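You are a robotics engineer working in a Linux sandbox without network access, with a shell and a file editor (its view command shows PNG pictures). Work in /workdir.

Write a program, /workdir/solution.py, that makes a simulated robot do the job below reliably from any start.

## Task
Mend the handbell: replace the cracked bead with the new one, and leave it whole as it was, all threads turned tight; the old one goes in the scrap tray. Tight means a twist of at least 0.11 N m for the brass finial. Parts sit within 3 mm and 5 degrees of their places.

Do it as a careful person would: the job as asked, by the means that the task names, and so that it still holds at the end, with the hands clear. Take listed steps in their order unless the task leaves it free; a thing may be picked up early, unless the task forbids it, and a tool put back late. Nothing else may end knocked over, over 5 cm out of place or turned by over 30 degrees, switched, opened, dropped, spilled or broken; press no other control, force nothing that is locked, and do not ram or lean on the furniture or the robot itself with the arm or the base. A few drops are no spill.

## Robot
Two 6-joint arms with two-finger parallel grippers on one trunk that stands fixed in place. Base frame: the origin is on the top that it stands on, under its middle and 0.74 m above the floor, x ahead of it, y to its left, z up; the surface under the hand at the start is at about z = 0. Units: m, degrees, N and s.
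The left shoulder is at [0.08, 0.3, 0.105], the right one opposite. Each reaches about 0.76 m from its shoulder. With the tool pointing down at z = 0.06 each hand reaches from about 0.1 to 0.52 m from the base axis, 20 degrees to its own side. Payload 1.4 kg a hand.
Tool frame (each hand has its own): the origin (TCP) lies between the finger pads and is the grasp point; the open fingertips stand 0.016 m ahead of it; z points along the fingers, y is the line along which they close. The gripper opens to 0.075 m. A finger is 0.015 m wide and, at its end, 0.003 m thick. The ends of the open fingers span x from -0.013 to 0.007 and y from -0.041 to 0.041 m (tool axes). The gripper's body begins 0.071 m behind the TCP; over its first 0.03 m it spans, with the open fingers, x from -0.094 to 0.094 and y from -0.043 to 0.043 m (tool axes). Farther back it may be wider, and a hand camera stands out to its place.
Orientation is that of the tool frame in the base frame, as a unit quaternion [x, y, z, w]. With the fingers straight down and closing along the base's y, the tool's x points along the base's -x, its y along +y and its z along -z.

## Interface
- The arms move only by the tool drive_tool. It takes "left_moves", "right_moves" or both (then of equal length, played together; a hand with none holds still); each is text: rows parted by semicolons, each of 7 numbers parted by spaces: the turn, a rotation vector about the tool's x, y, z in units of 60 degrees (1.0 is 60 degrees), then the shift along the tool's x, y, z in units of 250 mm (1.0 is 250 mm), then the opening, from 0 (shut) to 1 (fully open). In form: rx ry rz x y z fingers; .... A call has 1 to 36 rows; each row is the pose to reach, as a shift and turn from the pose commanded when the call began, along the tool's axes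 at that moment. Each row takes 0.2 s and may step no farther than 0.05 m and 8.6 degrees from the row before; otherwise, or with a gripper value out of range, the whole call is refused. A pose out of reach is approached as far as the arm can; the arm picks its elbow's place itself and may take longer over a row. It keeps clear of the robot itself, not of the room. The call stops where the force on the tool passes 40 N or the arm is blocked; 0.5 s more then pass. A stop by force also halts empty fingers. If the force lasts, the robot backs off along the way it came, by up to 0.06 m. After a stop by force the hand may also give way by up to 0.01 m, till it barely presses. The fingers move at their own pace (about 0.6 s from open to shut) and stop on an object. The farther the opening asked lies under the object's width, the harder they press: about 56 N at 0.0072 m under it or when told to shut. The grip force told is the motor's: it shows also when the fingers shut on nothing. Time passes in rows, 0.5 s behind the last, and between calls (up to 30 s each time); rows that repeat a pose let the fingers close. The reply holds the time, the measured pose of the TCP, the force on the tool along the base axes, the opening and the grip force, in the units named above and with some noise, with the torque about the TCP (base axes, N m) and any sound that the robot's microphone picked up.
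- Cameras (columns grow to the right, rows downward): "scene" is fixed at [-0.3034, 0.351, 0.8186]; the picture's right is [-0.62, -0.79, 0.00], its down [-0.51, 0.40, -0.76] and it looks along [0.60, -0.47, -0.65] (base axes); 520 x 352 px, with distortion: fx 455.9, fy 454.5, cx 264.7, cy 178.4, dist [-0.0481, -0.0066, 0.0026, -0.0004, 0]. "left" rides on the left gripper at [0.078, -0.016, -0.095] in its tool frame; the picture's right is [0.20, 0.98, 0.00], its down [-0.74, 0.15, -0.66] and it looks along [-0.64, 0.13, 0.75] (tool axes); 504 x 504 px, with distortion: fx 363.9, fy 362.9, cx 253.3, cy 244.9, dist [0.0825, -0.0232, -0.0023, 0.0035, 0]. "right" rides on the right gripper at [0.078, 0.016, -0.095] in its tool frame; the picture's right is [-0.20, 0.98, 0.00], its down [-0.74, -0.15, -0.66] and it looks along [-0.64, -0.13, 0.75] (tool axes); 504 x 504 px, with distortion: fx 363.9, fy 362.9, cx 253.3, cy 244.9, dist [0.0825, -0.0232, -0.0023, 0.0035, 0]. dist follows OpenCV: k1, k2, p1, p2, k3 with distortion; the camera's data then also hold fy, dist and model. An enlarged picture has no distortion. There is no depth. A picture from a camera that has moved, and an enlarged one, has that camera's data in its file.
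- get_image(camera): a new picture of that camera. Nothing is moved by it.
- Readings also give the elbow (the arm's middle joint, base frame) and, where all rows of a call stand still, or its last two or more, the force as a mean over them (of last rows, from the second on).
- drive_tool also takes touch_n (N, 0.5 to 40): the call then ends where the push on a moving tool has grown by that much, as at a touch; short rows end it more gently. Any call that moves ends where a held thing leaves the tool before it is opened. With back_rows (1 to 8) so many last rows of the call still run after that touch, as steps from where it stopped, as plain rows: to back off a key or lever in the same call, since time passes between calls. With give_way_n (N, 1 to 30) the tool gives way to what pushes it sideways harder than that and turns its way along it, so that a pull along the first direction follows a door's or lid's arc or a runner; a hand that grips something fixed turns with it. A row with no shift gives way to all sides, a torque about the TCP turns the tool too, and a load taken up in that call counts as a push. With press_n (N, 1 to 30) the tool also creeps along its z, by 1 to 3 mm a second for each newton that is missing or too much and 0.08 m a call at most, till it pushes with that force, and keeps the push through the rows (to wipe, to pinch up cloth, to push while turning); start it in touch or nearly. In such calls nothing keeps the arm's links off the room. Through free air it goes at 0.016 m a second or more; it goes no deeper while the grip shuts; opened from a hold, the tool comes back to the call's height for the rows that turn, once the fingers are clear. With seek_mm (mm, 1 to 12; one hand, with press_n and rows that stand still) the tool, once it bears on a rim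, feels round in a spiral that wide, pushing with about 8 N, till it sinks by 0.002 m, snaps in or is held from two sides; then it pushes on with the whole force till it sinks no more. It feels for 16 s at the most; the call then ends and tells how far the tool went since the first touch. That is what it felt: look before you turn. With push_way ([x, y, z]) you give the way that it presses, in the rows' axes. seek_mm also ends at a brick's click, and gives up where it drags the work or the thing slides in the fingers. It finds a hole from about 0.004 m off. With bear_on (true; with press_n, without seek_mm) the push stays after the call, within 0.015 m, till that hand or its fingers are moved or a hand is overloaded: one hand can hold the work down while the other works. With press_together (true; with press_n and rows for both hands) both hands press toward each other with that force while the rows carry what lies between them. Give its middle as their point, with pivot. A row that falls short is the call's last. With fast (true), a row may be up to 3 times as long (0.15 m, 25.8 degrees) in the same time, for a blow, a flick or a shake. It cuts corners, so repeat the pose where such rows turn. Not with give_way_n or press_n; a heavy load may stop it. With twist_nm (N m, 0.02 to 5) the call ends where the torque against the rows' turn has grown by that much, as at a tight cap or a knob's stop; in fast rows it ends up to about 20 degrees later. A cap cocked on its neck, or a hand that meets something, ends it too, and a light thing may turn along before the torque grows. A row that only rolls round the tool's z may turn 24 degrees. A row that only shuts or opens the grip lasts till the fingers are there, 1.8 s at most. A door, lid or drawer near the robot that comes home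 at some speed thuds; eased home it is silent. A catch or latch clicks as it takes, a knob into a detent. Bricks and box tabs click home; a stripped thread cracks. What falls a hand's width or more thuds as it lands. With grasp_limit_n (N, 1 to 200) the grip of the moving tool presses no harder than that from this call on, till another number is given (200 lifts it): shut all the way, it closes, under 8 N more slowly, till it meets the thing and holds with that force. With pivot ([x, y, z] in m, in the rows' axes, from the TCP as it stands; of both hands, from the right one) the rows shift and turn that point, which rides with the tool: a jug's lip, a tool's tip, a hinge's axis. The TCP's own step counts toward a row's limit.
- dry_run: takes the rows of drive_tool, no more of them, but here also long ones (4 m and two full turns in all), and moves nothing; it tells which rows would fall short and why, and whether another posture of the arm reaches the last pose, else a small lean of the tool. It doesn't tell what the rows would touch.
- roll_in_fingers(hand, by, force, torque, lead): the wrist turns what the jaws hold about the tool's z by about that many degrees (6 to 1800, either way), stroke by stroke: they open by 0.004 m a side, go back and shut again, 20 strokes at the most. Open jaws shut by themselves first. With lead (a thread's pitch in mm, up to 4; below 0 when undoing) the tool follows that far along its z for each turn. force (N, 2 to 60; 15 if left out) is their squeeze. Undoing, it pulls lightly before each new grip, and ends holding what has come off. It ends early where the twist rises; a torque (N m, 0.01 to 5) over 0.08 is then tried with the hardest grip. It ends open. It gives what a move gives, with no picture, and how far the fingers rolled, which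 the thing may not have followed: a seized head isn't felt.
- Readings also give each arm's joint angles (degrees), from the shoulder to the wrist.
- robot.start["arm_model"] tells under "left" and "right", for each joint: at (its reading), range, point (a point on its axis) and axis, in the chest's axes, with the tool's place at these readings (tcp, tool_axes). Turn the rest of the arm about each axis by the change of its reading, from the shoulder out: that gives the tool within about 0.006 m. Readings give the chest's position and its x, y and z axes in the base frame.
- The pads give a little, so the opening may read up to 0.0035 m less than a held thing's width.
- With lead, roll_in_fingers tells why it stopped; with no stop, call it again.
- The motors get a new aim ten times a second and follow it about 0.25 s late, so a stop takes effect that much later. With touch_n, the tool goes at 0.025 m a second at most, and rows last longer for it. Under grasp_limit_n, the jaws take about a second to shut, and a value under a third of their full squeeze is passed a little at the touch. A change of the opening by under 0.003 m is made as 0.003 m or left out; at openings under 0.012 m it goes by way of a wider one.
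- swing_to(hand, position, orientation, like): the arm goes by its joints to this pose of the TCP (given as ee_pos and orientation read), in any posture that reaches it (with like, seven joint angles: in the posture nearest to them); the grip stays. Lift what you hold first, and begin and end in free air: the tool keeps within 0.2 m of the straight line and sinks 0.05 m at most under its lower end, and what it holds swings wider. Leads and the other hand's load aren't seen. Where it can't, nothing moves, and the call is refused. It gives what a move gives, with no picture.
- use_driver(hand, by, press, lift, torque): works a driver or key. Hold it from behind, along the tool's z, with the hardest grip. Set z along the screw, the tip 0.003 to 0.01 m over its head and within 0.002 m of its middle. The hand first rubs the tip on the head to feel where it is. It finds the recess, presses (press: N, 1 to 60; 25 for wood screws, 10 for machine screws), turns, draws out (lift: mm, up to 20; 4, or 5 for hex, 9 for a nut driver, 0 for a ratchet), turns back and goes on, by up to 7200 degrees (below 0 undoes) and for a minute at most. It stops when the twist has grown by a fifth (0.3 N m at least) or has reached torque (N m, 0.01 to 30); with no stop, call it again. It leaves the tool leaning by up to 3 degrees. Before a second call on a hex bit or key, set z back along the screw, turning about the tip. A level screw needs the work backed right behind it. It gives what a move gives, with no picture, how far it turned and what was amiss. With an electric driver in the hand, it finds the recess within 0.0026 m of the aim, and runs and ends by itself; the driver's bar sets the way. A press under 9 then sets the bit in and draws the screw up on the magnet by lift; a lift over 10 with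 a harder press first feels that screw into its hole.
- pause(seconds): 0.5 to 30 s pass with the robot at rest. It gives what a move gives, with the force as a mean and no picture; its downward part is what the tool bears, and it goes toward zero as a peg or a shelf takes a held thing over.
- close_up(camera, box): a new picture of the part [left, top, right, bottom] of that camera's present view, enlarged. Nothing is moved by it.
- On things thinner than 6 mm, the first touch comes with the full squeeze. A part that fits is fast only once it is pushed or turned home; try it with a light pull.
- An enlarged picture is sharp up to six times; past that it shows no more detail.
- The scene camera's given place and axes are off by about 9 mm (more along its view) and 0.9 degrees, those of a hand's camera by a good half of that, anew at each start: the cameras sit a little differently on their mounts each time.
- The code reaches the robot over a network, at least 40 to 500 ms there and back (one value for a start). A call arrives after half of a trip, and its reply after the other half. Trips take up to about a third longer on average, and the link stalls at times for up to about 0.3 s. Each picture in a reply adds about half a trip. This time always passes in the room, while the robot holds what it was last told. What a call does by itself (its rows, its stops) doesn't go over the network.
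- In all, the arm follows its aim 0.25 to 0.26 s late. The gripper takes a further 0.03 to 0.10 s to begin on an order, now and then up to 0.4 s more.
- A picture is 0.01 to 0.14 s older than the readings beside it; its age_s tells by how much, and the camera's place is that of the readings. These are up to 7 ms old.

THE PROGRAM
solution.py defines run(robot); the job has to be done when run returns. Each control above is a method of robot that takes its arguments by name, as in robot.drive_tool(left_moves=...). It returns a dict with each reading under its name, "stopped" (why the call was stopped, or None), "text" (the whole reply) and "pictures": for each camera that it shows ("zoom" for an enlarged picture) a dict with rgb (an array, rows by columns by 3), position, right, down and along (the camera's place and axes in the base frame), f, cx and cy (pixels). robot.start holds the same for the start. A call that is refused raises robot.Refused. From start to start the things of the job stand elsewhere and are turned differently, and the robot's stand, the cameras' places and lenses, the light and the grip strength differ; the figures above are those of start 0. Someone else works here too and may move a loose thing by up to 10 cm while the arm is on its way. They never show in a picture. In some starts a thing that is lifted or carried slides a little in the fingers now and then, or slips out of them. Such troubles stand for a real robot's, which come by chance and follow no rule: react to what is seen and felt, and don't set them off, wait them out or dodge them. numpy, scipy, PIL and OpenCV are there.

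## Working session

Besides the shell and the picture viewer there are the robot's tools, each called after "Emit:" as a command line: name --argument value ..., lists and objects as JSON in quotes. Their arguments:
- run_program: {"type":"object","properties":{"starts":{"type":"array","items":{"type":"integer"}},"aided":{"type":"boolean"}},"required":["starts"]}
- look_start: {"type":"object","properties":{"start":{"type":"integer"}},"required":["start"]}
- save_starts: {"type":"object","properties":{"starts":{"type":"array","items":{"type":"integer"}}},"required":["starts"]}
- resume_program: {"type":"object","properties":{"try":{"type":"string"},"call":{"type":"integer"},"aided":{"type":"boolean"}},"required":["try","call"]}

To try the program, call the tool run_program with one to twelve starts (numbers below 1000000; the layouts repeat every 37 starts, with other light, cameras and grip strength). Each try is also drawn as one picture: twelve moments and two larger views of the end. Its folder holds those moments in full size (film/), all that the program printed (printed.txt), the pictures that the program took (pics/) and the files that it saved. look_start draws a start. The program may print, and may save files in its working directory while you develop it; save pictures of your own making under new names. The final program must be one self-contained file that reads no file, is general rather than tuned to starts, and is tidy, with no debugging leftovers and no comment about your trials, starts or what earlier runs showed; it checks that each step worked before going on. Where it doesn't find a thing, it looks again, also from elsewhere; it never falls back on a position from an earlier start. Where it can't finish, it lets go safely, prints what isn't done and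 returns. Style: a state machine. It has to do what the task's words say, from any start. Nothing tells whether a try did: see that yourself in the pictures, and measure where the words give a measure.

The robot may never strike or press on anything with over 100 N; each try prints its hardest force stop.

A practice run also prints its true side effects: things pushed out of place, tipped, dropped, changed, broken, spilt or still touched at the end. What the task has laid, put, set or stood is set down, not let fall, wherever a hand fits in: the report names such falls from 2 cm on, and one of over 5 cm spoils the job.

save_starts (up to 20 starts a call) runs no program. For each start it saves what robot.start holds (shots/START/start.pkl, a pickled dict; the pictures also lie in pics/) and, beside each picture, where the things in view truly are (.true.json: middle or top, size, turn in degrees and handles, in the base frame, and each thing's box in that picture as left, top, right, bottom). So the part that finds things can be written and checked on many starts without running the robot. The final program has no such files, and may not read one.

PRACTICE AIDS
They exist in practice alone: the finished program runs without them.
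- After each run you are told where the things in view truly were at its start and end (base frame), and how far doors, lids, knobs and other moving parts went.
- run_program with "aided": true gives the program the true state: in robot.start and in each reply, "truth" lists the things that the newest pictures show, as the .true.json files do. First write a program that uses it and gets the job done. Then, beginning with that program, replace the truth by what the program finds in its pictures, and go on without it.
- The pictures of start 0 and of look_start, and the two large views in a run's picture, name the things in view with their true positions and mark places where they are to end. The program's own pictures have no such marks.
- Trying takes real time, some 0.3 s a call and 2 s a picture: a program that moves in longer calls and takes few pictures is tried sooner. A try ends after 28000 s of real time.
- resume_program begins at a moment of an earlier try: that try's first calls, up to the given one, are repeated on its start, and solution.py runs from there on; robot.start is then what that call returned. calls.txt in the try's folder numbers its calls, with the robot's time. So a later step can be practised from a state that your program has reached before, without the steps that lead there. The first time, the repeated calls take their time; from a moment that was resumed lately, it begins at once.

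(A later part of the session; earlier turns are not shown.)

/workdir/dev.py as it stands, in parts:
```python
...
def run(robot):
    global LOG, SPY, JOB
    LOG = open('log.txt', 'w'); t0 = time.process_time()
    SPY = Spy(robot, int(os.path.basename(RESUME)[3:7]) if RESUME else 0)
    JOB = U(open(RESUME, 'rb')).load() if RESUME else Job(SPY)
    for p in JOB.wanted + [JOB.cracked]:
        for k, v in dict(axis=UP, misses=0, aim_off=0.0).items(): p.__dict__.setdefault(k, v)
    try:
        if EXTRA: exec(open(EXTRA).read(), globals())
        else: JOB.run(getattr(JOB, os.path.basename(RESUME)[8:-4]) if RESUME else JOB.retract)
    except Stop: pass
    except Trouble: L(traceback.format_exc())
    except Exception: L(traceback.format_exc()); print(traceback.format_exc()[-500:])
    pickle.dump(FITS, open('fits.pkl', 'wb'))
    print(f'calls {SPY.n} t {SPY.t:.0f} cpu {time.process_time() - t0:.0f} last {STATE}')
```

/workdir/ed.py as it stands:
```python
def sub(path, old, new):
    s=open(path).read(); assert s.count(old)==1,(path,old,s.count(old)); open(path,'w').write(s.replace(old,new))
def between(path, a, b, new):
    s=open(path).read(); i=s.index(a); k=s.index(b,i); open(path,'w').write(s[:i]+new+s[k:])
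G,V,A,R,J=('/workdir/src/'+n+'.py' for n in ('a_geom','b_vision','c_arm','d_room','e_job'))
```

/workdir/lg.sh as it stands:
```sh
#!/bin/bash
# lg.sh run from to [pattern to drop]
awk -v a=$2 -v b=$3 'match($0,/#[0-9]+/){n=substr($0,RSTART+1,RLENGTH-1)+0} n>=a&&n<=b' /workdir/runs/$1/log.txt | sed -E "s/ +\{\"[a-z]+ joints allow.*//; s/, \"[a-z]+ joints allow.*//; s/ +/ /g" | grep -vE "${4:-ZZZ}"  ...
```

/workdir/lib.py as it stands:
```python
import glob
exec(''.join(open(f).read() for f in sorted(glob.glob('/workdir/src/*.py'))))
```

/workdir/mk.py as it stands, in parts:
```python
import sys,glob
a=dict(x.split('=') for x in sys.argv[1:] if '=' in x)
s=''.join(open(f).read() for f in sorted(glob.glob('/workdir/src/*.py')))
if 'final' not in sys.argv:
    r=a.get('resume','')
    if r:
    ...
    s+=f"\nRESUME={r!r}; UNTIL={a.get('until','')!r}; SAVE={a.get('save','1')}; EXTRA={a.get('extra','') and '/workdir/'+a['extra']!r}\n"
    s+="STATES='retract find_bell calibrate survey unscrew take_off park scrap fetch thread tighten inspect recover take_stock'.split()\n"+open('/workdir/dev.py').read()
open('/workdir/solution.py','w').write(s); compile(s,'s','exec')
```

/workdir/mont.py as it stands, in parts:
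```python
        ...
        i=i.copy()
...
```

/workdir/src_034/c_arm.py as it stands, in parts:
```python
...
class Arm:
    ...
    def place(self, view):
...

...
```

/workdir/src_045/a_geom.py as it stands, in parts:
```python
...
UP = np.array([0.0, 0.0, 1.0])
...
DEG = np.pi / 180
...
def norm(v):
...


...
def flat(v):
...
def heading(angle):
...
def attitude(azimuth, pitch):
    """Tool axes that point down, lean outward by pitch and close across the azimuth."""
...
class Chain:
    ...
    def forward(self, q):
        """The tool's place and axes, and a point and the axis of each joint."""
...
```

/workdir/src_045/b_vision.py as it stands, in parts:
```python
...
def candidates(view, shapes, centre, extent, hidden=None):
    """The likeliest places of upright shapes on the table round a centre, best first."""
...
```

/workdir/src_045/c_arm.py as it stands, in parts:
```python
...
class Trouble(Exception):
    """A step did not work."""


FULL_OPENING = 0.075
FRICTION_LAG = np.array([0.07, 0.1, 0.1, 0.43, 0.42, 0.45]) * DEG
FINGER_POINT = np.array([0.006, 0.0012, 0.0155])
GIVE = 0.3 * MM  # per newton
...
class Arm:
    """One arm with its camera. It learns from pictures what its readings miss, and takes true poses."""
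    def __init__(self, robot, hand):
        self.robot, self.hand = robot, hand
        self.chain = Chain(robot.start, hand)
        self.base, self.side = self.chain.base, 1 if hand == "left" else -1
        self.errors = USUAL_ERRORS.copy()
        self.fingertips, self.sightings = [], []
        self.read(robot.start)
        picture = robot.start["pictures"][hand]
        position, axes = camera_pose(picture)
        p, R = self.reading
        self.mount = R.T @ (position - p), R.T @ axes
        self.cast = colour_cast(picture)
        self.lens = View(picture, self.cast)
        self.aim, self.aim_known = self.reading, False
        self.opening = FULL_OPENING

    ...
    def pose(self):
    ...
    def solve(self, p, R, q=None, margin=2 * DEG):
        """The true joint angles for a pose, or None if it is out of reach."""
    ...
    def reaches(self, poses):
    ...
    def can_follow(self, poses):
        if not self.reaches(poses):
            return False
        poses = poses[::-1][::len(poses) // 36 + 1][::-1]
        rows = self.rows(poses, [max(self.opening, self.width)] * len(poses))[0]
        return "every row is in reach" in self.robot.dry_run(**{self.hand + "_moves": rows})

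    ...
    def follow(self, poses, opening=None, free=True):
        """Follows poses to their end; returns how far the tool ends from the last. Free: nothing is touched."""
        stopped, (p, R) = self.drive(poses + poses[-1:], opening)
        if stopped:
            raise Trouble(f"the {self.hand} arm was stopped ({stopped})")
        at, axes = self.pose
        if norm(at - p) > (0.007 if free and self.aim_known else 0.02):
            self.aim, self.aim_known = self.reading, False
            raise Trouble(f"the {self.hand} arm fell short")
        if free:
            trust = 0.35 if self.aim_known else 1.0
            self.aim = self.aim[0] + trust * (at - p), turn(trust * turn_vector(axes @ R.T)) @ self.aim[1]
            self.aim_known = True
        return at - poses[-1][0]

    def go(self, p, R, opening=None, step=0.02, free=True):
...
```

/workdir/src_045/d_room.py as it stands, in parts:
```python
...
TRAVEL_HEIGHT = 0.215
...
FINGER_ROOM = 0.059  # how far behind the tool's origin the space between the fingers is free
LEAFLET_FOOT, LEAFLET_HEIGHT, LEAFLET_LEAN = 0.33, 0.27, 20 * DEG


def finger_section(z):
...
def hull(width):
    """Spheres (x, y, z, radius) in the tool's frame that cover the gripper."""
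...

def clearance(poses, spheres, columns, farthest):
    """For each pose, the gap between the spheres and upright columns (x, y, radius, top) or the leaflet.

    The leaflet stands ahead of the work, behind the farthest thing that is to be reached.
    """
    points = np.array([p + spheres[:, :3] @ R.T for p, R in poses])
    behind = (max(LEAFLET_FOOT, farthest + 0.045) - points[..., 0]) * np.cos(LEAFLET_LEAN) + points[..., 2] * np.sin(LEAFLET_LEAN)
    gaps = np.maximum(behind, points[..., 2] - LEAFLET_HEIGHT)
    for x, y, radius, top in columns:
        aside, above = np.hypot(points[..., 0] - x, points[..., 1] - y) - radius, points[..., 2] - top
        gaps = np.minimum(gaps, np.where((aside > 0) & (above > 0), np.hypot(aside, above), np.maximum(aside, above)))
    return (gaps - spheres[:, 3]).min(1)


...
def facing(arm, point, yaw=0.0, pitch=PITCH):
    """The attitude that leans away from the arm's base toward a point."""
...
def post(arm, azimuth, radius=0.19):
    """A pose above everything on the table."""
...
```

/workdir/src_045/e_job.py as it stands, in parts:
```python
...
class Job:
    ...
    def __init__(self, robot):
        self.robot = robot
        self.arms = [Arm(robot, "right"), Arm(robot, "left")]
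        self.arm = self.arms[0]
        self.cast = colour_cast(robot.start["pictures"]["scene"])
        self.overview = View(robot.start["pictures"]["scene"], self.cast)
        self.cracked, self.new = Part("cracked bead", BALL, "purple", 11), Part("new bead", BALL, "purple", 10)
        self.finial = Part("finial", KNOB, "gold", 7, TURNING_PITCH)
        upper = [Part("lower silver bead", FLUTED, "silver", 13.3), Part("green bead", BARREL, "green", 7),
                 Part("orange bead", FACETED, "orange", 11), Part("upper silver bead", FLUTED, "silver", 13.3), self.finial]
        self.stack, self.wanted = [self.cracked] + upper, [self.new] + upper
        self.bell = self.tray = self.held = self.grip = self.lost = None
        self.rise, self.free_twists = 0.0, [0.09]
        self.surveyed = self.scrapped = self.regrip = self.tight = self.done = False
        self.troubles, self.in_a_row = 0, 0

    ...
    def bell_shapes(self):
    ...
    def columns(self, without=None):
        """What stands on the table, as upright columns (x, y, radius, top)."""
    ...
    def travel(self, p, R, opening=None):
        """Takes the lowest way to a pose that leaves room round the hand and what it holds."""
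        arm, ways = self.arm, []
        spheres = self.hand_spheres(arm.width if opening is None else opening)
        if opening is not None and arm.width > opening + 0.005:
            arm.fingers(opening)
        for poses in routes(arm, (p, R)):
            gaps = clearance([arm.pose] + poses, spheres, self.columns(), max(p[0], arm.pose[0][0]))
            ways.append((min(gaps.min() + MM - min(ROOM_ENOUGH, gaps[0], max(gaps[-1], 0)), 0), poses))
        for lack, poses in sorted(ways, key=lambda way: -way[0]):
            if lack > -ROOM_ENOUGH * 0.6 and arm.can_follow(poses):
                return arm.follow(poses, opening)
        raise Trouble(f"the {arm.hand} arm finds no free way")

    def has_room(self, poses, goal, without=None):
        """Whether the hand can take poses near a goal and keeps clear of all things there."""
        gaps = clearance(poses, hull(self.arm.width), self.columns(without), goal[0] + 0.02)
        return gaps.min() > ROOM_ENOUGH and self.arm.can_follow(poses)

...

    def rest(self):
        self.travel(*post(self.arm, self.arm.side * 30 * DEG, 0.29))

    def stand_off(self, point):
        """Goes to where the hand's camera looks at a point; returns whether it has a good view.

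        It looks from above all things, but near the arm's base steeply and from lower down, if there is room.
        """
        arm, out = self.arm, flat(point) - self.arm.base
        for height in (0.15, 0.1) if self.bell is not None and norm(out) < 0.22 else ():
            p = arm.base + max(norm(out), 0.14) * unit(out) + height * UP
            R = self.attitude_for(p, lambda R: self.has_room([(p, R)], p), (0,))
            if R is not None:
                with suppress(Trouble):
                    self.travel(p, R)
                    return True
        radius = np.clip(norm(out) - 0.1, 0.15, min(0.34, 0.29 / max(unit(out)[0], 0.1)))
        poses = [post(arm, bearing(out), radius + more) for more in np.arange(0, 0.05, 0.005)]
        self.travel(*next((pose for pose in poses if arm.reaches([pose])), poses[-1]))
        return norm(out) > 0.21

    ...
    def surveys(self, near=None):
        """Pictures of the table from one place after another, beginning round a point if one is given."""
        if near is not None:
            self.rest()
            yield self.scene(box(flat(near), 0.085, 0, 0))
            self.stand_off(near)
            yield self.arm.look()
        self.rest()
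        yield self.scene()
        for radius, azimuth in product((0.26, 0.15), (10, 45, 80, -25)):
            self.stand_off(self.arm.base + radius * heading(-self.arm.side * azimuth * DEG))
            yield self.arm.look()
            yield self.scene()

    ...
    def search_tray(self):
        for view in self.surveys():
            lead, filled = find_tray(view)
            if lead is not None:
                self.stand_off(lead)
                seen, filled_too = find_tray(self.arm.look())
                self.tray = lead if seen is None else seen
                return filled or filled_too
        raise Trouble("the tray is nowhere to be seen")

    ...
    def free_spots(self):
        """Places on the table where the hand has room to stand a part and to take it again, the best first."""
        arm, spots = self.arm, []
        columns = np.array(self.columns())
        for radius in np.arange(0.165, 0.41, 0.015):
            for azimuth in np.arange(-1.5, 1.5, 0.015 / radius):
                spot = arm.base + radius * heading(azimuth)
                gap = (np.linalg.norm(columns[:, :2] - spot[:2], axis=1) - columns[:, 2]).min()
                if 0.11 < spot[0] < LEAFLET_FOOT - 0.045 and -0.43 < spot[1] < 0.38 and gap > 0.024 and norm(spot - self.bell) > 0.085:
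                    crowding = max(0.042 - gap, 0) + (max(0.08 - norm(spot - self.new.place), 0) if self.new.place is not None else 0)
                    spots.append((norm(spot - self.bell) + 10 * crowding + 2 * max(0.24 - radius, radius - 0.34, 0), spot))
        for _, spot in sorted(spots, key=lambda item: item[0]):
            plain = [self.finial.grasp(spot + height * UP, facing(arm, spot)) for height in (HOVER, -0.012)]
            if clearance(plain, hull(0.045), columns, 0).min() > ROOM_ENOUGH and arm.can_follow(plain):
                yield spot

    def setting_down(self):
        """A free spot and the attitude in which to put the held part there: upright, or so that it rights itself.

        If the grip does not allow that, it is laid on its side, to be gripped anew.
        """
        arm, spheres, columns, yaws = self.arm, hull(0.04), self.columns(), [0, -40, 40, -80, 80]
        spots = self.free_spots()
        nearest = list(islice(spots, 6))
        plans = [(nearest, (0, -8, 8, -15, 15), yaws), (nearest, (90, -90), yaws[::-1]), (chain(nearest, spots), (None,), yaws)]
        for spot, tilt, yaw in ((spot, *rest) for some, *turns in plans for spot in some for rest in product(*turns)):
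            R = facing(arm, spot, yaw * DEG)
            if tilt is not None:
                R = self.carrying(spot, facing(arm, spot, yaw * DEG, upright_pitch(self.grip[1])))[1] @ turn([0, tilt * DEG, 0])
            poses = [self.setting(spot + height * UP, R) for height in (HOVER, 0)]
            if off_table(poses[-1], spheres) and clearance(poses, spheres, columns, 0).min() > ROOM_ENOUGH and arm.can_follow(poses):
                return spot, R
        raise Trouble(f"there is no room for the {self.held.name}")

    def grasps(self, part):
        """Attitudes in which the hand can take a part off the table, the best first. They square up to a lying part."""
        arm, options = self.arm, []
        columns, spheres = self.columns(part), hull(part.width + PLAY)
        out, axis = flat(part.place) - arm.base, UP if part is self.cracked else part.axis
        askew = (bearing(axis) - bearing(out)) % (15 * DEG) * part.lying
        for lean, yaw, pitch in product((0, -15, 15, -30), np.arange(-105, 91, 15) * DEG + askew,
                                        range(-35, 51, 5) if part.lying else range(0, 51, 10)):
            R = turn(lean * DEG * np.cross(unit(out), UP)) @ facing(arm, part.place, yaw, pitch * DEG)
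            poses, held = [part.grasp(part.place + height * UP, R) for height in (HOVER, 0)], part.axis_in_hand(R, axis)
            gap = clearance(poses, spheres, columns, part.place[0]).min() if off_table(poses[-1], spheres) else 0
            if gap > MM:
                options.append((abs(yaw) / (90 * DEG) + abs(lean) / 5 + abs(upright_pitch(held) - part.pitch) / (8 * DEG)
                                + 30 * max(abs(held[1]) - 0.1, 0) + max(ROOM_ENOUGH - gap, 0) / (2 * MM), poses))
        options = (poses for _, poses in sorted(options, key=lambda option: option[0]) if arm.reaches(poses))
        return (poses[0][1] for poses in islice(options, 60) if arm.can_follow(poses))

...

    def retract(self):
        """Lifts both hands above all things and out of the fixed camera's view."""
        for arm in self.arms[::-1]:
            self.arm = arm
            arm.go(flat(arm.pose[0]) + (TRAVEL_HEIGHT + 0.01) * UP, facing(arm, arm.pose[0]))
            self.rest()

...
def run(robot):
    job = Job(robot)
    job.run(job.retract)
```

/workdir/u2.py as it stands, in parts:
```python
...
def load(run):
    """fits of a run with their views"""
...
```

```bash
cd /workdir && W=190 ./lg.sh 045_start19 0 12; W=190 ./lg.sh 045_start2 0 10; cat lay.py; python - <<'E'
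from lib import *
import pickle
st=pickle.load(open('shots/19/start.pkl','rb'))
class F: start=st
a=Arm(F,'right')
print(a.chain.points, np.degrees(a.chain.limits))
for z,pitch in ((0.215,20),(0.17,20),(0.17,10),(0.1,20),(0.1,0),(0.02,20)):
  out=[]
  for r in (0.13,0.15,0.17,0.19,0.22,0.25,0.29,0.34):
    q=a.solve(a.base+r*heading(0)+z*UP,attitude(0,pitch*DEG))
    out.append(None if q is None else tuple((1000*(a.chain.forward(q)[2][2]-a.base))[[0,2]].astype(int).tolist()))
  print(z,pitch,out)
E
```

```text
== #0 retract t=0 held=None stack=6
 #1 drive l 7 p[397.6 297.1 236.4] w74.9 F[ 2. -0.2 0.1] Tz0.05 
 #3 drive l 9 p[314.8 446.9 224.2] w74.9 F[4.1 1.4 2.8] Tz0.08 
 #4 drive r 7 p[ 397.7 -297.2 235.4] w74.9 F[-0.1 -1. -2.9] Tz-0.02 
 #6 drive r 9 p[ 325.8 -421. 232.8] w73.0 F[ 4.4 25.4 12.8] Tz0.86 
!! trouble the right arm fell short
== #6 recover t=10 held=None stack=6
== #6 find_bell t=10 held=None stack=6
 #8 drive r 4 p[ 326.3 -416.4 233.8] w74.5 F[-0.8 9.2 6.4] Tz0.06 stopped in row 4 (right hand): the force on the tool passed its limit at 44 N (the readings are from after the stop); the co
!! trouble the right arm was stopped (stopped in row 4 (right hand): the force on the tool passed its limit at 44 N (the readings are from after the stop); the commanded pose is now the meas
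== #8 recover t=11 held=None stack=6
== #8 find_bell t=11 held=None stack=6
 #10 drive r 5 p[ 326.2 -420.7 228.7] w72.2 F[ 3.4 24.4 12.1] Tz1.28 {'stops so far': '1, the hardest at 44 N'}
!! trouble the right arm fell short
== #10 recover t=13 held=None stack=6
== #10 find_bell t=13 held=None stack=6
 #12 drive r 5 p[ 326.7 -415.9 231.7] w73.7 F[-2.8 11.8 3.3] Tz0.05 stopped in row 5 (right hand): the force on the tool passed its limit at 45 N (the readings are from after the stop); the 
!! trouble the right arm was stopped (stopped in row 5 (right hand): the force on the tool passed its limit at 45 N (the readings are from after the stop); the commanded pose is now the meas
== #12 recover t=15 held=None stack=6
== #12 find_bell t=15 held=None stack=6
== #0 retract t=0 held=None stack=6
 #1 drive l 4 p[307.7 295.7 234.4] w75.0 F[-2.7 -0.5 -4.8] Tz-0.01 
 #3 drive l 8 p[291.1 352.3 234.4] w75.0 F[-3.7 -2.2 4.3] Tz0.07 stopped in row 6 (left hand): the arm was blocked; the commanded pose is now the measured one {'the left forearm leant on som
!! trouble the left arm was stopped (stopped in row 6 (left hand): the arm was blocked; the commanded pose is now the measured one)
== #3 recover t=3 held=None stack=6
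== #3 find_bell t=3 held=None stack=6
 #5 drive l 6 p[284.4 353.5 235.7] w75.0 F[-1.9 -7. 3.1] Tz0.05 stopped in row 3 (left hand): the arm was blocked; the commanded pose is now the measured one {'the left forearm leant on some
!! trouble the left arm was stopped (stopped in row 3 (left hand): the arm was blocked; the commanded pose is now the measured one)
== #5 recover t=5 held=None stack=6
== #5 find_bell t=5 held=None stack=6
 #7 drive l 8 p[279. 369.3 223.3] w75.0 F[ -0.5 -10.8 3.7] Tz0.04 stopped in row 6 (left hand): the arm was blocked; the commanded pose is now the measured one {'the left forearm leant on so
!! trouble the left arm was stopped (stopped in row 6 (left hand): the arm was blocked; the commanded pose is now the measured one)
== #7 recover t=6 held=None stack=6
== #7 find_bell t=6 held=None stack=6
 #9 drive l 6 p[272.5 366.5 227. ] w75.0 F[-3.2 -3.4 4.7] Tz0.01 stopped in row 3 (left hand): the arm was blocked (forearm on something outside); the commanded pose is now the measured one 
!! trouble the left arm was stopped (stopped in row 3 (left hand): the arm was blocked (forearm on something outside); the commanded pose is now the measured one)
== #9 recover t=8 held=None stack=6
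== #9 find_bell t=8 held=None stack=6
import json,glob,numpy as np
def layout(s):
    T={}
    for c in ('scene','left','right'):
        d=json.load(open(f'/workdir/shots/{s}/pics/000_{c}.true.json'))
        for t in (d['things'] if isinstance(d,dict) else d):
            if t['name']=='leaflet' and t['centre'][1]>0.5: continue
            T.setdefault(t['name'],t)
    return T
if __name__=='__main__':
  for s in range(37):
    T=layout(s); g=lambda n:np.array(T[n].get('centre',T[n].get('top'))[:2]) if n in T else np.full(2,np.nan)
    b=g('brass bell') if 'brass bell' in T else g('brass finial'); n=g('new bead'); t=g('scrap tray') if 'scrap tray' in T else g('scrap'); l=g('leaflet'); y=np.radians(T.get('leaflet',{'yaw':0})['yaw']); nn=np.array([-np.sin(y),np.cos(y)])
    R=np.array([0.06,-0.3]); L=R*[1,-1]; d=lambda a,b:np.linalg.norm(a-b); az=lambda a:np.degrees(np.arctan2(*(a-R)[::-1]))
    print('%2d bell %5.2f %5.2f R %.2f az %3.0f L %.2f | bead %5.2f %5.2f R %.2f az %3.0f L %.2f tobell %.3f | tray %5.2f %5.2f R %.2f L %.2f tobell %.2f | foot: bell %.2f bead %.2f tray %.2f'%(s,*b,d(b,R),az(b),d(b,L),*n,d(n,R),az(n),d(n,L),d(n,b),*t,d(t,R),d(t,L),d(t,b),*[(l-x)@nn-0.096 for x in (b,n,t)]))
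[[ 0.0599 -0.3     0.064 ]
 [ 0.0799 -0.2999  0.1049]
 [ 0.1905 -0.2995  0.3446]
 [ 0.4414 -0.2987  0.3713]
 [ 0.4815 -0.2985  0.2976]
 [ 0.4422 -0.2984  0.262 ]] [[-148.  173.]
 [ -88.  118.]
 [   2.  175.]
 [ -88.   88.]
 [   2.  178.]
 [-118.  118.]]
0.215 20 [None, (-111, 333), (-96, 342), (-79, 349), (-53, 358), (-26, 364), (12, 368), (63, 365)]
0.17 20 [(-143, 312), (-127, 323), (-111, 334), (-93, 343), (-66, 354), (-38, 362), (0, 368), (50, 367)]
0.17 10 [(-108, 335), (-90, 344), (-72, 352), (-54, 358), (-25, 364), (3, 368), (43, 367), (95, 357)]
0.1 20 [(-159, 298), (-141, 313), (-122, 326), (-103, 338), (-72, 352), (-42, 361), (-1, 367), (48, 367)]
0.1 0 [(-78, 349), (-57, 357), (-37, 362), (-16, 366), (13, 368), (43, 367), (82, 361), (131, 344)]
0.02 20 [(-160, 297), (-136, 317), (-112, 333), (-88, 345), (-53, 358), (-20, 365), (21, 368), (69, 364)]
```

```bash
cd /workdir && ls shots/19 shots/19/pics; python mont.py v/m.png 3 0.9 shots/19/pics/*scene.png shots/2/pics/*scene.png shots/7/pics/*scene.png shots/31/pics/*scene.png shots/14/pics/*scene.png shots/21/pics/*scene.png
```

```text
shots/19:
pics
start.pkl

shots/19/pics:
000_left.json
000_left.png
000_left.true.json
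000_right.json
000_right.png
000_right.true.json
000_scene.json
000_scene.png
000_scene.true.json
```

View /workdir/v/m.png

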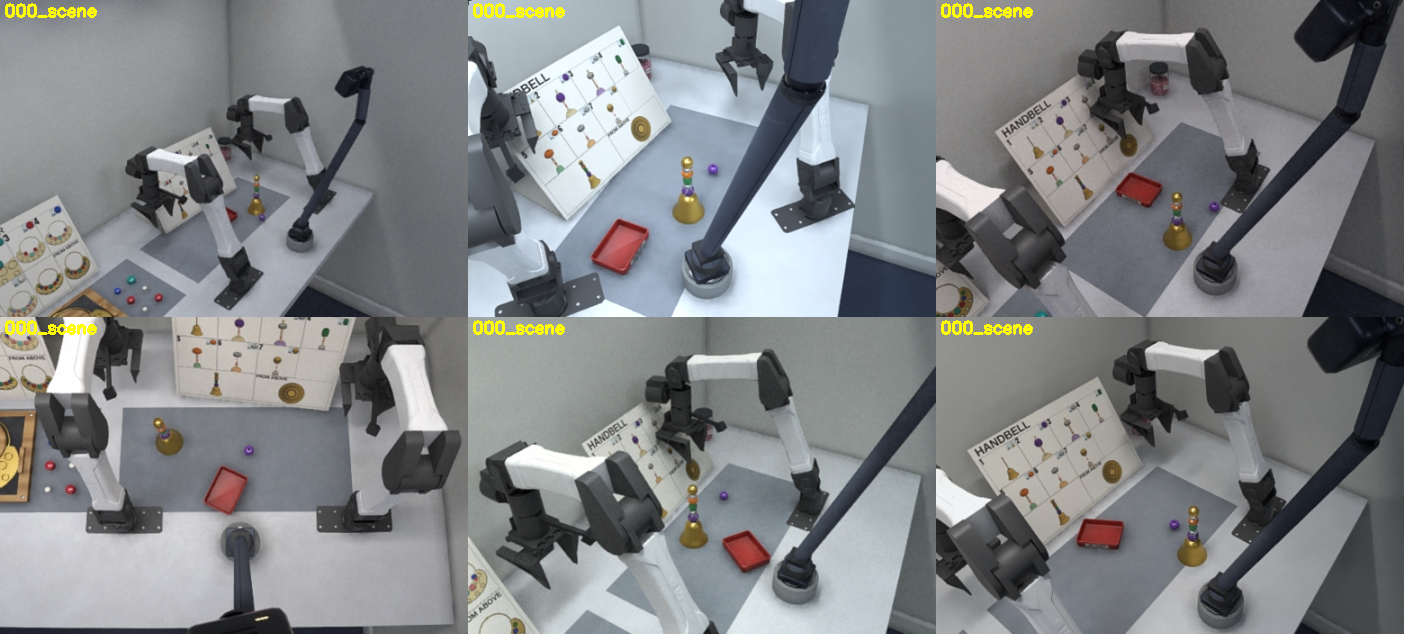

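```bash
cd /workdir && cat > e44.py <<'E'
from ed import *
sub(R,'''LEAFLET_FOOT, LEAFLET_HEIGHT, LEAFLET_LEAN = 0.33, 0.27, 20 * DEG
''','''LEAFLET_FOOT, LEAFLET_HEIGHT, LEAFLET_LEAN = 0.33, 0.27, 20 * DEG
SIDE_WALL = 0.45
''')
between(R,'def clearance(','    for x, y, radius, top in columns:','''def clearance(poses, spheres, columns, farthest=(0, 0)):
    """For each pose, the gap between the spheres and upright columns (x, y, radius, top), the leaflet or a wall.

    The leaflet stands ahead of the work and a wall may stand beside it, both beyond the farthest thing to be reached.
    """
    points = np.array([p + spheres[:, :3] @ R.T for p, R in poses])
    foot, wall = max(LEAFLET_FOOT, farthest[0] + 0.045), max(SIDE_WALL, abs(farthest[1]) + 0.11)
    behind = (foot - points[..., 0]) * np.cos(LEAFLET_LEAN) + points[..., 2] * np.sin(LEAFLET_LEAN)
    gaps = np.minimum(np.maximum(behind, points[..., 2] - LEAFLET_HEIGHT), wall - np.abs(points[..., 1]))
''')
sub(J,'self.columns(), max(p[0], arm.pose[0][0]))','self.columns(), np.maximum(np.abs(p), np.abs(arm.pose[0])))')
sub(J,'self.columns(without), goal[0] + 0.02)','self.columns(without), goal + [0.02, 0, 0])')
sub(J,'clearance(plain, hull(0.045), columns, 0)','clearance(plain, hull(0.045), columns)')
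sub(J,'clearance(poses, spheres, columns, 0)','clearance(poses, spheres, columns)')
sub(J,'clearance(poses, spheres, columns, part.place[0])','clearance(poses, spheres, columns, part.place)')
sub(J,'''                return arm.follow(poses, opening)
        raise Trouble(f"the {arm.hand} arm finds''','''                try:
                    return arm.follow(poses, opening)
                except Blocked:
                    arm.barred.append((p, R))
                    raise
        raise Trouble(f"the {arm.hand} arm finds''')
between(J,'    def rest(self):','    def stand_off(','''    def rest(self):
        """Takes the hand up and away from the bell."""
        poses = [post(self.arm, -self.arm.side * azimuth * DEG, 0.25) for azimuth in (0, 35, 70)]
        clear = [pose for pose in poses if self.bell is None or norm(flat(pose[0] - self.bell)) > 0.1]
        self.travel(*next((pose for pose in clear if self.arm.can_follow([pose])), clear[0]))

    def use_arm_for(self, point):
        """Goes on with the arm that is nearer to a point, its hand lifted above all things."""
        arm = self.arm = min(self.arms, key=lambda arm: norm(point - arm.base) + 0.03 * arm.side)
        if arm.pose[0][2] < TRAVEL_HEIGHT - 0.01:
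            arm.go(flat(arm.pose[0]) + (TRAVEL_HEIGHT + 0.01) * UP, facing(arm, arm.pose[0]))
        self.rest()

''')
between(J,'    def retract(self):','                self.stand_off(lead)\n                if self.held is None:','''    def begin(self):
        """Lifts one hand. The other stays where it is."""
        self.use_arm_for(next(iter(candidates(self.overview, self.bell_shapes(), WORK_MIDDLE, 0.45)), WORK_MIDDLE))

    def find_bell(self):
        for view in self.surveys():
            for lead in candidates(view, self.bell_shapes(), WORK_MIDDLE, 0.45)[:2]:
                if not self.surveyed:
                    self.rest()
                    self.use_arm_for(lead)
''')
sub(J,'job.run(job.retract)','job.run(job.begin)')
sub(R,'SIDE_WALL = 0.45\n','SIDE_WALL = 0.45\nWORK_MIDDLE = np.array([0.27, 0.0, 0.0])\n')
sub(A,'''    """A step did not work."""
''','''    """A step did not work."""


class Blocked(Trouble):
    """An arm has met something."""
''')
sub(A,'self.fingertips, self.sightings = [], []','self.fingertips, self.sightings, self.barred = [], [], []')
sub(A,'''        if not self.reaches(poses):
            return False
        poses = poses[::-1]''','''        """Whether the arm reaches all the poses, and has not been blocked on its way to any of them."""
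        if not self.reaches(poses) or any(norm(p - at) < 0.02 and norm(R - axes) < 0.4 for p, R in poses for at, axes in self.barred):
            return False
        poses = poses[::-1]''')
sub(A,'''            raise Trouble(f"the {self.hand} arm was stopped ({stopped})")''','''            raise (Trouble if "left the tool" in stopped else Blocked)(f"the {self.hand} arm was stopped ({stopped})")''')
sub(A,'''            raise Trouble(f"the {self.hand} arm fell short")''','''            raise (Blocked if norm(at - p) > 0.02 else Trouble)(f"the {self.hand} arm fell short")''')
E
python e44.py && sed -i 's/JOB.retract/JOB.begin/' dev.py && sed -i "s/'retract find_bell/'begin find_bell/" mk.py && grep -n "def candidates" -A32 src/b_vision.py && grep -rh "stopped in" runs/04*/log.txt | sed -E 's/.*stopped in row [0-9]+ \([a-z]+ hand\): //' | cut -c1-60 | sort | uniq -c; grep -rh "!! trouble" runs/04[1-5]*/log.txt | cut -c1-90 | sort | uniq -c | sort -rn | head -30
```

```text
346:def candidates(view, shapes, centre, extent, hidden=None):
347-    """The likeliest places of upright shapes on the table round a centre, best first."""
348-    offsets = np.arange(-extent, extent, 1.5 * MM if len(shapes) == 1 else 3 * MM)
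349-    grid = flat(centre) + np.dstack([*np.meshgrid(offsets, offsets), np.zeros((len(offsets),) * 2)])
350-    score = (likeness if shapes[0][1] in HUES else silver_likeness)(view, shapes, grid)
351-    score, found = cv2.GaussianBlur(score.astype("f4"), (0, 0), 0.8), []
352-    if hidden is not None:
353-        score[sample(hidden, view.pixel(grid + shapes[0][0][-1, 1] / 2 * UP)) > 0] = 0
354-    while score.max() > 0.35 and len(found) < 6:
355-        found.append(grid[np.unravel_index(score.argmax(), score.shape)])
356-        score[np.linalg.norm(grid - found[-1], axis=2) < 0.02] = 0
357-    return found
358-
359-
360-def find_tray(view):
361-    """The middle of the red tray and whether a purple bead lies in it, if the picture shows all of it."""
362-    mask = cv2.morphologyEx((view.colour("red") > 0.5).astype("u1"), cv2.MORPH_CLOSE, np.ones((5, 5), "u1"))
363-    for blob in cv2.findContours(mask, cv2.RETR_EXTERNAL, cv2.CHAIN_APPROX_NONE)[0]:
364-        pixels = blob[:, 0].astype(float)
365-        if len(pixels) < 40 or not view.holds(pixels, 1).all():
366-            continue
367-        middle, sides, _ = cv2.minAreaRect(view.on_level(pixels, 0.013)[:, :2].astype("f4"))
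368-        if 0.065 < min(sides) < 0.135 and 0.095 < max(sides) < 0.17 and norm(middle) < 0.6:
369-            inside = cv2.fillConvexPoly(np.zeros_like(mask), cv2.convexHull(blob), 1) > 0
370-            return flat(middle), view.colour("purple")[inside].mean() > 0.008
371-    return None, False
372-
373-
374-def find_fingertip(view, guess, closing):
375-    """The pixel of the point of a dark finger, looked for round a guess of its place."""
376-    ahead = unit(np.cross(closing, guess - view.pos))
377-    ahead *= np.sign(view.pixel(guess)[1] - view.pixel(guess + MM * ahead)[1])
378-    steps = np.arange(-170, 170) * 0.1 * MM
     15 the arm was blocked (forearm on something outside); the comm
      8 the arm was blocked; the commanded pose is now the measured 
      4 the force on the tool passed its limit at 44 N (the readings
      6 the force on the tool passed its limit at 45 N (the readings
      5 the held thing left the tool; the commanded pose is now the 
     20 !! trouble the new bead is nowhere to be seen
     11 !! trouble the fingers missed the finial
      6 !! trouble the right arm fell short
      4 !! trouble the left arm was stopped (stopped in row 3 (left hand): the arm was blocked (fo
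      3 !! trouble the right arm was stopped (stopped in row 5 (right hand): the force on the tool
      3 !! trouble the new bead is not where it was
      3 !! trouble the left arm was stopped (stopped in row 6 (left hand): the arm was blocked (fo
      2 !! trouble the right arm was stopped (stopped in row 4 (right hand): the force on the tool
      2 !! trouble the left arm was stopped (stopped in row 6 (left hand): the arm was blocked; th
      2 !! trouble the left arm was stopped (stopped in row 3 (left hand): the arm was blocked; th
      1 !! trouble the upper silver bead does not go on the rod
      1 !! trouble the right arm was stopped (stopped in row 4 (right hand): the held thing left t
      1 !! trouble the right arm finds no free way
      1 !! trouble the green bead does not go on the rod
      1 !! trouble the finial does not go on the rod
      1 !! trouble the bell is not where it was
```

```bash
cd /workdir && cat > e45.py <<'E'
from ed import *
between(J,'    def use_arm_for(self, point):','    def stand_off(','''    def use_arm_for(self, point):
        """Goes on with the arm that is nearer to a point. Its hand is first lifted above all things."""
        arm = min(self.arms, key=lambda arm: norm(point - arm.base) + 0.03 * arm.side)
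        if arm is not self.arm:
            if self.arm:
                self.rest()
            self.arm = arm
            arm.go(flat(arm.pose[0]) + (TRAVEL_HEIGHT + 0.01) * UP, facing(arm, arm.pose[0]))

''')
sub(J,'''                    self.rest()
                    self.use_arm_for(lead)''','''                    self.use_arm_for(lead)''')
sub(J,'''        self.arm = self.arms[0]
''','')
sub(J,'self.bell = self.tray = self.held = self.grip = self.lost = None','self.arm = self.bell = self.tray = self.held = self.grip = self.lost = None')
sub(J,'''            self.stand_off(self.arm.base + radius * heading(-self.arm.side * azimuth * DEG))
''','''            with suppress(Trouble):
                self.stand_off(self.arm.base + radius * heading(-self.arm.side * azimuth * DEG))
''')
E
python e45.py; W=170 ./lg.sh 045_start24 296 335; echo; W=170 ./lg.sh 045_start5 0 45 "fit "; echo; grep -E "^   bell|^==" runs/045_start14/log.txt | awk '/^==/{s=$2" "$3} /bell/{print s, $0}' | cut -c1-120 | awk 'NR%4==0' | head -40
```

```text
 #299 dry ["row 2 (row 2: the arm would meet the robot's body; short by 0.033 m and 0.0 degrees; no clear posture reaches "]
 #302 drive r 12 p[139.9 68.5 60.8] w18.8 F[-0.6 0.5 2.4] Tz-0.09 
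 #303 fit silverx1 d[ 0.2 -0.5 -0.5] axis[-0.1 -0.1] n93 share 0.98 0.96
 held lower silver bead [ 2. 0.1 17.8] pitch 20 roll 0 err[-23.7 1.6 1.2] tilt 1 yaw -68.0
 #305 drive r 4 p[140.2 68.5 31.1] w18.8 F[-0.8 0.2 2.9] Tz-0.11 
 #306 drive r 5 p[139.3 67.9 26.9] w18.8 F[ 0.9 1.9 10.3] Tz-0.06 
 #308 drive r 9 p[139. 67.3 59.9] w33.7 F[ 0.9 2.2 -2.8] Tz-0.02 
 #309 fit silverx1 d[-0.6 1. 2.3] axis[-0.1 -0.8] n128 share 0.96 0.97
 errors [ 0.2 -0.1 0.2 3.5 -1.3 -3.5 0.1 0.1 0.6] [-5.5 -2.6 7.9] [0.5 0.3 0.1]
 #310 fit silverx1 d[-0.5 1. 0.5] axis[ 0. -0.] n122 share 0.92 0.95
 part lower silver bead [129.1 53.6 0.5] err[-24.9 2.6 0.5] tilt 0 yaw -68.0
== #310 take_off t=459 held=None stack=1
 #313 drive r 13 p[133.5 -97.3 204.4] w44.8 F[-0.5 3. 2.8] Tz0.07 
 #314 fit purplex3 d[-1.4 0. -0. ] axis[-0. 0.] n60 share 0.42 0.42
!! trouble the bell is not where it was
== #315 recover t=464 held=None stack=1
== #315 find_bell t=464 held=None stack=1
 #317 drive r 19 p[ 325.3 -457.4 226.4] w44.8 F[-2.9 3. -4.6] Tz0.10 
 #320 drive r 19 p[ 122.5 -140.8 222.7] w44.8 F[1.5 1. 1.7] Tz0.10 
 #322 fit purplex3 d[ 2.2 -0.5 0. ] axis[0. 0.2] n160 share 0.99 0.99
== #322 take_off t=475 held=None stack=1
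 #325 drive r 5 p[136.2 -99.7 201.8] w44.8 F[1.9 0.2 1.9] Tz0.05 
 #326 fit purplex3 d[-1.1 0.7 -0.1] axis[-0. -0.] n165 share 0.99 0.99
 bell [ 128.9 -108.4 -0.1] err[-17.1 2.6 -0.1] tilt 0 yaw -114.0 finial z 0.012 yaw -102.0
 #327 drive r 7 p[133.4 -95. 96.8] w44.8 F[-0.1 2.7 2. ] Tz0.06 
 #328 fit purplex3 d[-2. -2.9 0.3] axis[-0. -0.] n273 share 0.91 0.91
 bell [ 127. -111.3 0.3] err[-19. -0.3 0.3] tilt 0 yaw -114.0 finial z 0.012 yaw -102.0
 #329 drive r 2 p[133.2 -95.8 97.5] w44.8 F[-0.5 2.5 2.4] Tz0.02 
 #330 fit purplex3 d[-0.3 1.3 0.4] axis[ 0.1 -0.1] n266 share 0.89 0.89
 bell [ 126.7 -109.9 0.4] err[-19.3 1.1 0.4] tilt 0 yaw -114.0 finial z 0.012 yaw -102.0
 #331 drive r 3 {'grasp_limit_n': 25} p[133. -97. 96.6] w26.5 F[-0.1 0.7 -0.1] Tz-0.01 
 #332 drive r 10 p[131.6 -99.1 201.5] w26.5 F[-1.1 -2.5 -3.8] Tz0.03 
== #332 scrap t=488 held=cracked bead stack=0
 #335 drive r 13 p[298.6 27.7 108.9] w26.5 F[-0.2 0.9 3.7] Tz0.07 
 tray True [320.8 60.8 0. ] [340. 60. 4.]

== #0 retract t=0 held=None stack=6
 #1 drive l 7 p[395.3 296.7 236.3] w75.0 F[-1. -0.3 -2.4] Tz0.04 
 #3 drive l 9 p[316.3 447.6 224.1] w75.0 F[-1.8 -2. -2.7] Tz0.06 
 #4 drive r 7 p[ 397.4 -297.3 235. ] w75.0 F[ 1.4 -0.3 -0.8] Tz-0.02 
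 #6 drive r 9 p[ 315.7 -446.2 227.2] w75.0 F[ 0.9 -1.6 1.8] Tz-0.03 
== #6 find_bell t=10 held=None stack=6
 #8 drive r 3 p[ 315.4 -447.6 226.9] w75.0 F[ 0.3 -0.3 2.8] Tz-0.01 
 #11 drive r 17 p[ 155.9 -164.2 222.3] w75.0 F[1.5 0.8 2.9] Tz0.09 
== #13 calibrate t=16 held=None stack=6
 #16 drive r 4 p[ 165.1 -148.6 207.7] w75.0 F[-0.5 -2.4 -4.4] Tz0.04 
 #21 drive r 13 p[ 201. -120. 209.5] w75.0 F[-0.3 -0.5 -1.5] Tz-0.07 
 #26 drive r 26 p[ 259.8 -187.9 108.8] w75.0 F[-0.9 1.5 2.5] Tz-0.04 
 #31 drive r 10 p[ 184.8 -166.2 232.1] w75.0 F[ 1.5 -0.5 -2.8] Tz0.08 
 #36 drive r 12 p[ 146.3 -128.3 167.9] w75.0 F[ 0.8 -1. 1.9] Tz0.08 
 #40 dry ["row 8, 9 (row 8: the arm would meet the robot's body; short by 0.003 m and 1.0 degrees; no clear posture reach"]
 #41 dry ["row 8, 9 (row 8: the arm would meet the robot's body; short by 0.003 m and 1.0 degrees; no clear posture reach"]
 #42 dry ["row 10, 11 (row 10: the arm would meet the robot's body; short by 0.014 m and 0.0 degrees; no clear posture re"]
 #43 dry ["row 28, 29 (row 28: the arm would meet the robot's body; short by 0.012 m and 0.0 degrees; no clear posture re"]
 #44 dry ["row 8, 9 (row 8: the arm would meet the robot's body; short by 0.003 m and 1.0 degrees; no clear posture reach"]
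 #45 dry ["row 8, 9 (row 8: the arm would meet the robot's body; short by 0.003 m and 1.0 degrees; no clear posture reach"]

#76 unscrew    bell [285.6 -28.6   0.1] err[1.6 0.4 0.1] tilt 0 yaw -44.0 finial z 0.158 yaw 75.0
#76 unscrew    bell [284.3 -28.3  -0.1] err[ 0.3  0.7 -0.1] tilt 0 yaw -44.0 finial z 0.159 yaw -50.0
#76 unscrew    bell [285.5 -29.5  -0.1] err[ 1.5  0.5 -0.1] tilt 0 yaw -44.0 finial z 0.16 yaw -54.0
#76 unscrew    bell [285.  -29.6   0.1] err[1.  0.4 0.1] tilt 0 yaw -44.0 finial z 0.16 yaw -176.0
#76 unscrew    bell [286.3 -31.4   0.1] err[ 1.3 -0.4  0.1] tilt 0 yaw -43.0 finial z 0.161 yaw -60.0
#76 unscrew    bell [286.5 -31.   -0.2] err[ 1.5 -0.  -0.2] tilt 0 yaw -43.0 finial z 0.162 yaw 174.0
#76 unscrew    bell [286.5 -31.8   0.1] err[ 1.5 -0.8  0.1] tilt 0 yaw -43.0 finial z 0.163 yaw 171.0
#213 take_off    bell [283.  -32.6   0.2] err[1.  2.4 0.2] tilt 0 yaw -43.0 finial z 0.012 yaw -121.0
#272 take_off    bell [281.6 -31.6   0.3] err[-0.4  1.4  0.3] tilt 0 yaw -43.0 finial z 0.012 yaw -121.0
#303 take_off    bell [282.3 -31.2  -0.1] err[-0.7  0.8 -0.1] tilt 0 yaw -44.0 finial z 0.012 yaw -121.0
#379 thread    bell [283.6 -27.9   0.2] err[-1.4  0.1  0.2] tilt 0 yaw -44.0 finial z 0.012 yaw -121.0
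#479 thread    bell [284.  -29.5   0.4] err[-0.   0.5  0.4] tilt 0 yaw -44.0 finial z 0.012 yaw -121.0
#522 tighten    bell [274.7 -33.3  -0.3] err[-1.3  2.7 -0.3] tilt 0 yaw -45.0 finial z 0.163 yaw -128.0
#522 tighten    bell [274.1 -33.2  -0.6] err[-1.9  2.8 -0.6] tilt 0 yaw -45.0 finial z 0.162 yaw -49.0
#522 tighten    bell [274.  -33.   -0.6] err[-2.   3.  -0.6] tilt 0 yaw -45.0 finial z 0.161 yaw 36.0
#522 tighten    bell [273.9 -32.9  -0.6] err[-1.1  3.1 -0.6] tilt 0 yaw -45.0 finial z 0.161 yaw -15.0
#522 tighten    bell [275.8 -34.3  -0.3] err[ 0.8  1.7 -0.3] tilt 0 yaw -45.0 finial z 0.16 yaw 65.0
#522 tighten    bell [274.5 -32.3  -1.1] err[-0.5  3.7 -1.1] tilt 0 yaw -45.0 finial z 0.159 yaw 148.0
#522 tighten    bell [274.3 -33.4  -0.3] err[-0.7  2.6 -0.3] tilt 0 yaw -45.0 finial z 0.159 yaw -126.0
#522 tighten    bell [273.4 -32.9  -0.7] err[-1.6  3.1 -0.7] tilt 0 yaw -46.0 finial z 0.158 yaw -44.0
```

```bash
cd /workdir && W=170 ./lg.sh 045_start14 498 528; W=170 ./lg.sh 045_start5 45 70 "fit "| cut -c1-120; python mont.py v/m.png 3 0.7 runs/045_start24/fit_0314.jpg runs/045_start24/raw_0314.png runs/045_start24/fit_0326.jpg
```

```text
 #498 drive r 6 p[ 226.1 -105.7 19.4] w37.7 F[-0.5 0. 2.3] Tz0.06 
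 #499 fit goldx1 d[-0.6 1.4 0.5] axis[0. 0.] n148 share 1.00 1.00
 part finial [ 226.1 -106.4 0.5] err[0.1 3.6 0.5] tilt 0 yaw -121.0
 #500 drive r 3 {'grasp_limit_n': 200} p[ 226.5 -105.6 19.1] w22.8 F[-2. -3.2 1.5] Tz0.04 
 #501 drive r 4 p[ 226.4 -106. 52.8] w22.8 F[ 0. -0.4 -3.4] Tz0.05 
 #502 fit goldx1 d[ 0. -0. 0.2] axis[0.8 0.3] n82 share 0.99 0.99
 held finial [ 2.9 -0.1 18.5] pitch 11 roll 0 err[0.7 3.3 1. ] tilt 1 yaw -121.0
== #502 thread t=775 held=finial stack=5
 #505 drive r 19 p[282.1 -28.3 191. ] w22.8 F[-4.6 -5.4 -5.9] Tz-0.08 
 #506 fit goldx1 d[ 0. -0. -0.] axis[0.4 0.2] n84 share 1.00 1.00
 held finial [ 2.9 -0.1 18.5] pitch 11 roll 0 err[-0.6 2.9 -1. ] tilt 1 yaw -45.0
 #507 fit silverx7 d[-1.3 1.7 -0.2] axis[ 0.2 -0. ] n194 share 0.99 0.99
 bell [282.7 -27.8 -0.2] err[-1.3 2.2 -0.2] tilt 0 yaw -44.0 finial z 0.183 yaw -45.0
 #508 drive r 4 p[282.1 -27.7 177.7] w22.8 F[4.9 5.8 2.5] Tz-0.09 
 #509 drive r 3 p[281.7 -29.3 172.1] w22.8 F[3.4 3.6 1.4] Tz-0.06 
 #510 fit goldx1 d[ 0.1 0.4 -0. ] axis[ 0.4 -0.3] n78 share 0.94 0.94
 held finial [ 2.5 -0.1 18.6] pitch 11 roll 0 err[-0.1 2.1 -1.1] tilt 3 yaw -45.0
 #512 drive r 5 {'press_n': 14} p[283.3 -28.3 169.4] w22.8 F[-0.7 -0.4 11.6] Tz0.04 
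 #513 drive r 3 {'press_n': 14} p[283.5 -28.1 169.1] w22.8 F[ 0.1 -0.2 16.7] Tz0.06 
 #514 drive r 3 {'press_n': 14} p[283.4 -28.2 169.2] w22.8 F[ 1.6 2.1 15.4] Tz0.12 
 #515 drive r 3 {'press_n': 14} p[283.3 -28. 168.8] w22.8 F[ 1. 1. 18.] Tz0.10 
 #516 drive r 3 {'press_n': 14} p[283.5 -28. 168.8] w22.8 F[-1.7 0.2 14.1] Tz0.10 
 #517 drive r 3 {'press_n': 14} p[283.8 -27.9 168.6] w22.8 F[-1.3 -0.8 15.6] Tz0.09 
 #518 drive r 3 {'press_n': 14} p[283.8 -28. 168.6] w22.8 F[ 1.8 1.9 17.4] Tz0.12 
 #519 drive r 2 {'press_n': 14} p[283.5 -27.6 168.7] w22.8 F[ 0.6 1.5 14.5] Tz0.06 
 twists -84 0.09 [0.04, 0.06, 0.12, 0.1, 0.1, 0.09, 0.12, 0.06] grip 57.0
 #520 drive r 5 p[282.3 -29. 178.8] w22.8 F[-5.4 -4.8 -8.8] Tz0.01 
 #521 fit orangex2 d[-1.2 -1.4 5.2] axis[0.2 0.5] n127 share 0.80 0.80
 #522 drive r 4 p[278.4 -32.9 169.5] w22.8 F[ 0.5 1.8 11.6] Tz0.02 
 comes off False [282.7 -27.8 -0.2] err[ 6.7 8.2 -0.2] tilt 0 yaw -44.0 finial z 0.163 yaw -128.0
== #522 tighten t=804 held=finial stack=6
 #525 drive r 23 p[282.8 -30.1 170.4] w44.9 F[-2.3 -3.8 -3.8] Tz-0.05 
 #526 fit goldx8 d[-1.5 8.7 -0.1] axis[ 0. -0.] n48 share 0.17 0.17
 #527 fit goldx8 d[-2. 3.9 -0.6] axis[-0. -0.] n146 share 0.95 0.95
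 bell [274.6 -32.9 -0.6] err[-1.4 3.1 -0.6] tilt 0 yaw -45.0 finial z 0.163 yaw -128.0
 #528 drive r 2 p[276.2 -33.4 168.5] w44.9 F[4.2 5.4 3.9] Tz-0.05 
 #45 dry ["row 8, 9 (row 8: the arm would meet the robot's body; short by 0.003 m and 1.0 degrees; no clear posture reac
 #46 dry ["row 10, 11 (row 10: the arm would meet the robot's body; short by 0.014 m and 0.0 degrees; no clear posture r
 #47 dry ["row 28, 29 (row 28: the arm would meet the robot's body; short by 0.012 m and 0.0 degrees; no clear posture r
!! trouble the right arm finds no free way
== #47 recover t=37 held=None stack=6
== #47 survey t=37 held=None stack=6
 #49 drive r 24 p[ 306.9 -444.1 213.7] w75.0 F[-4. 1.2 -3.6] Tz0.01 
 #52 drive r 3 p[ 307.1 -444.3 213.4] w75.0 F[-4.6 2.2 -4.5] Tz0.11 
 #55 drive r 19 p[239.5 -33.2 213.7] w75.0 F[-2.6 -3.9 -5. ] Tz-0.06 
 #58 drive r 19 p[ 312. -443.7 214.6] w75.0 F[ 0.8 -1.1 -0.5] Tz0.09 
 #62 drive r 19 p[ 124.5 -152.4 150.7] w75.0 F[-1.7 -1.3 0.9] Tz0.05 
 tray [296.1 65. 0. ] [290. 60. 12.] bead [ 126. -143. -0.4] [ 121. -145. 12.]
== #63 unscrew t=61 held=None stack=6
 #66 drive r 3 p[ 124.4 -152.3 150.8] w44.0 F[-0.7 0.4 -0.8] Tz0.04 
 #68 drive r 7 p[196.2 -98.9 203.8] w44.0 F[-3.7 -3.5 -4.6] Tz-0.01 
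 bell [199.7 -94.5 0.8] err[6.7 0.5 0.8] tilt 0 yaw -168.0 finial z 0.158 yaw -168.0
 #70 drive r 3 p[199.9 -98.5 166.5] w44.0 F[ 0.1 -1.1 1.8] Tz-0.06 
```

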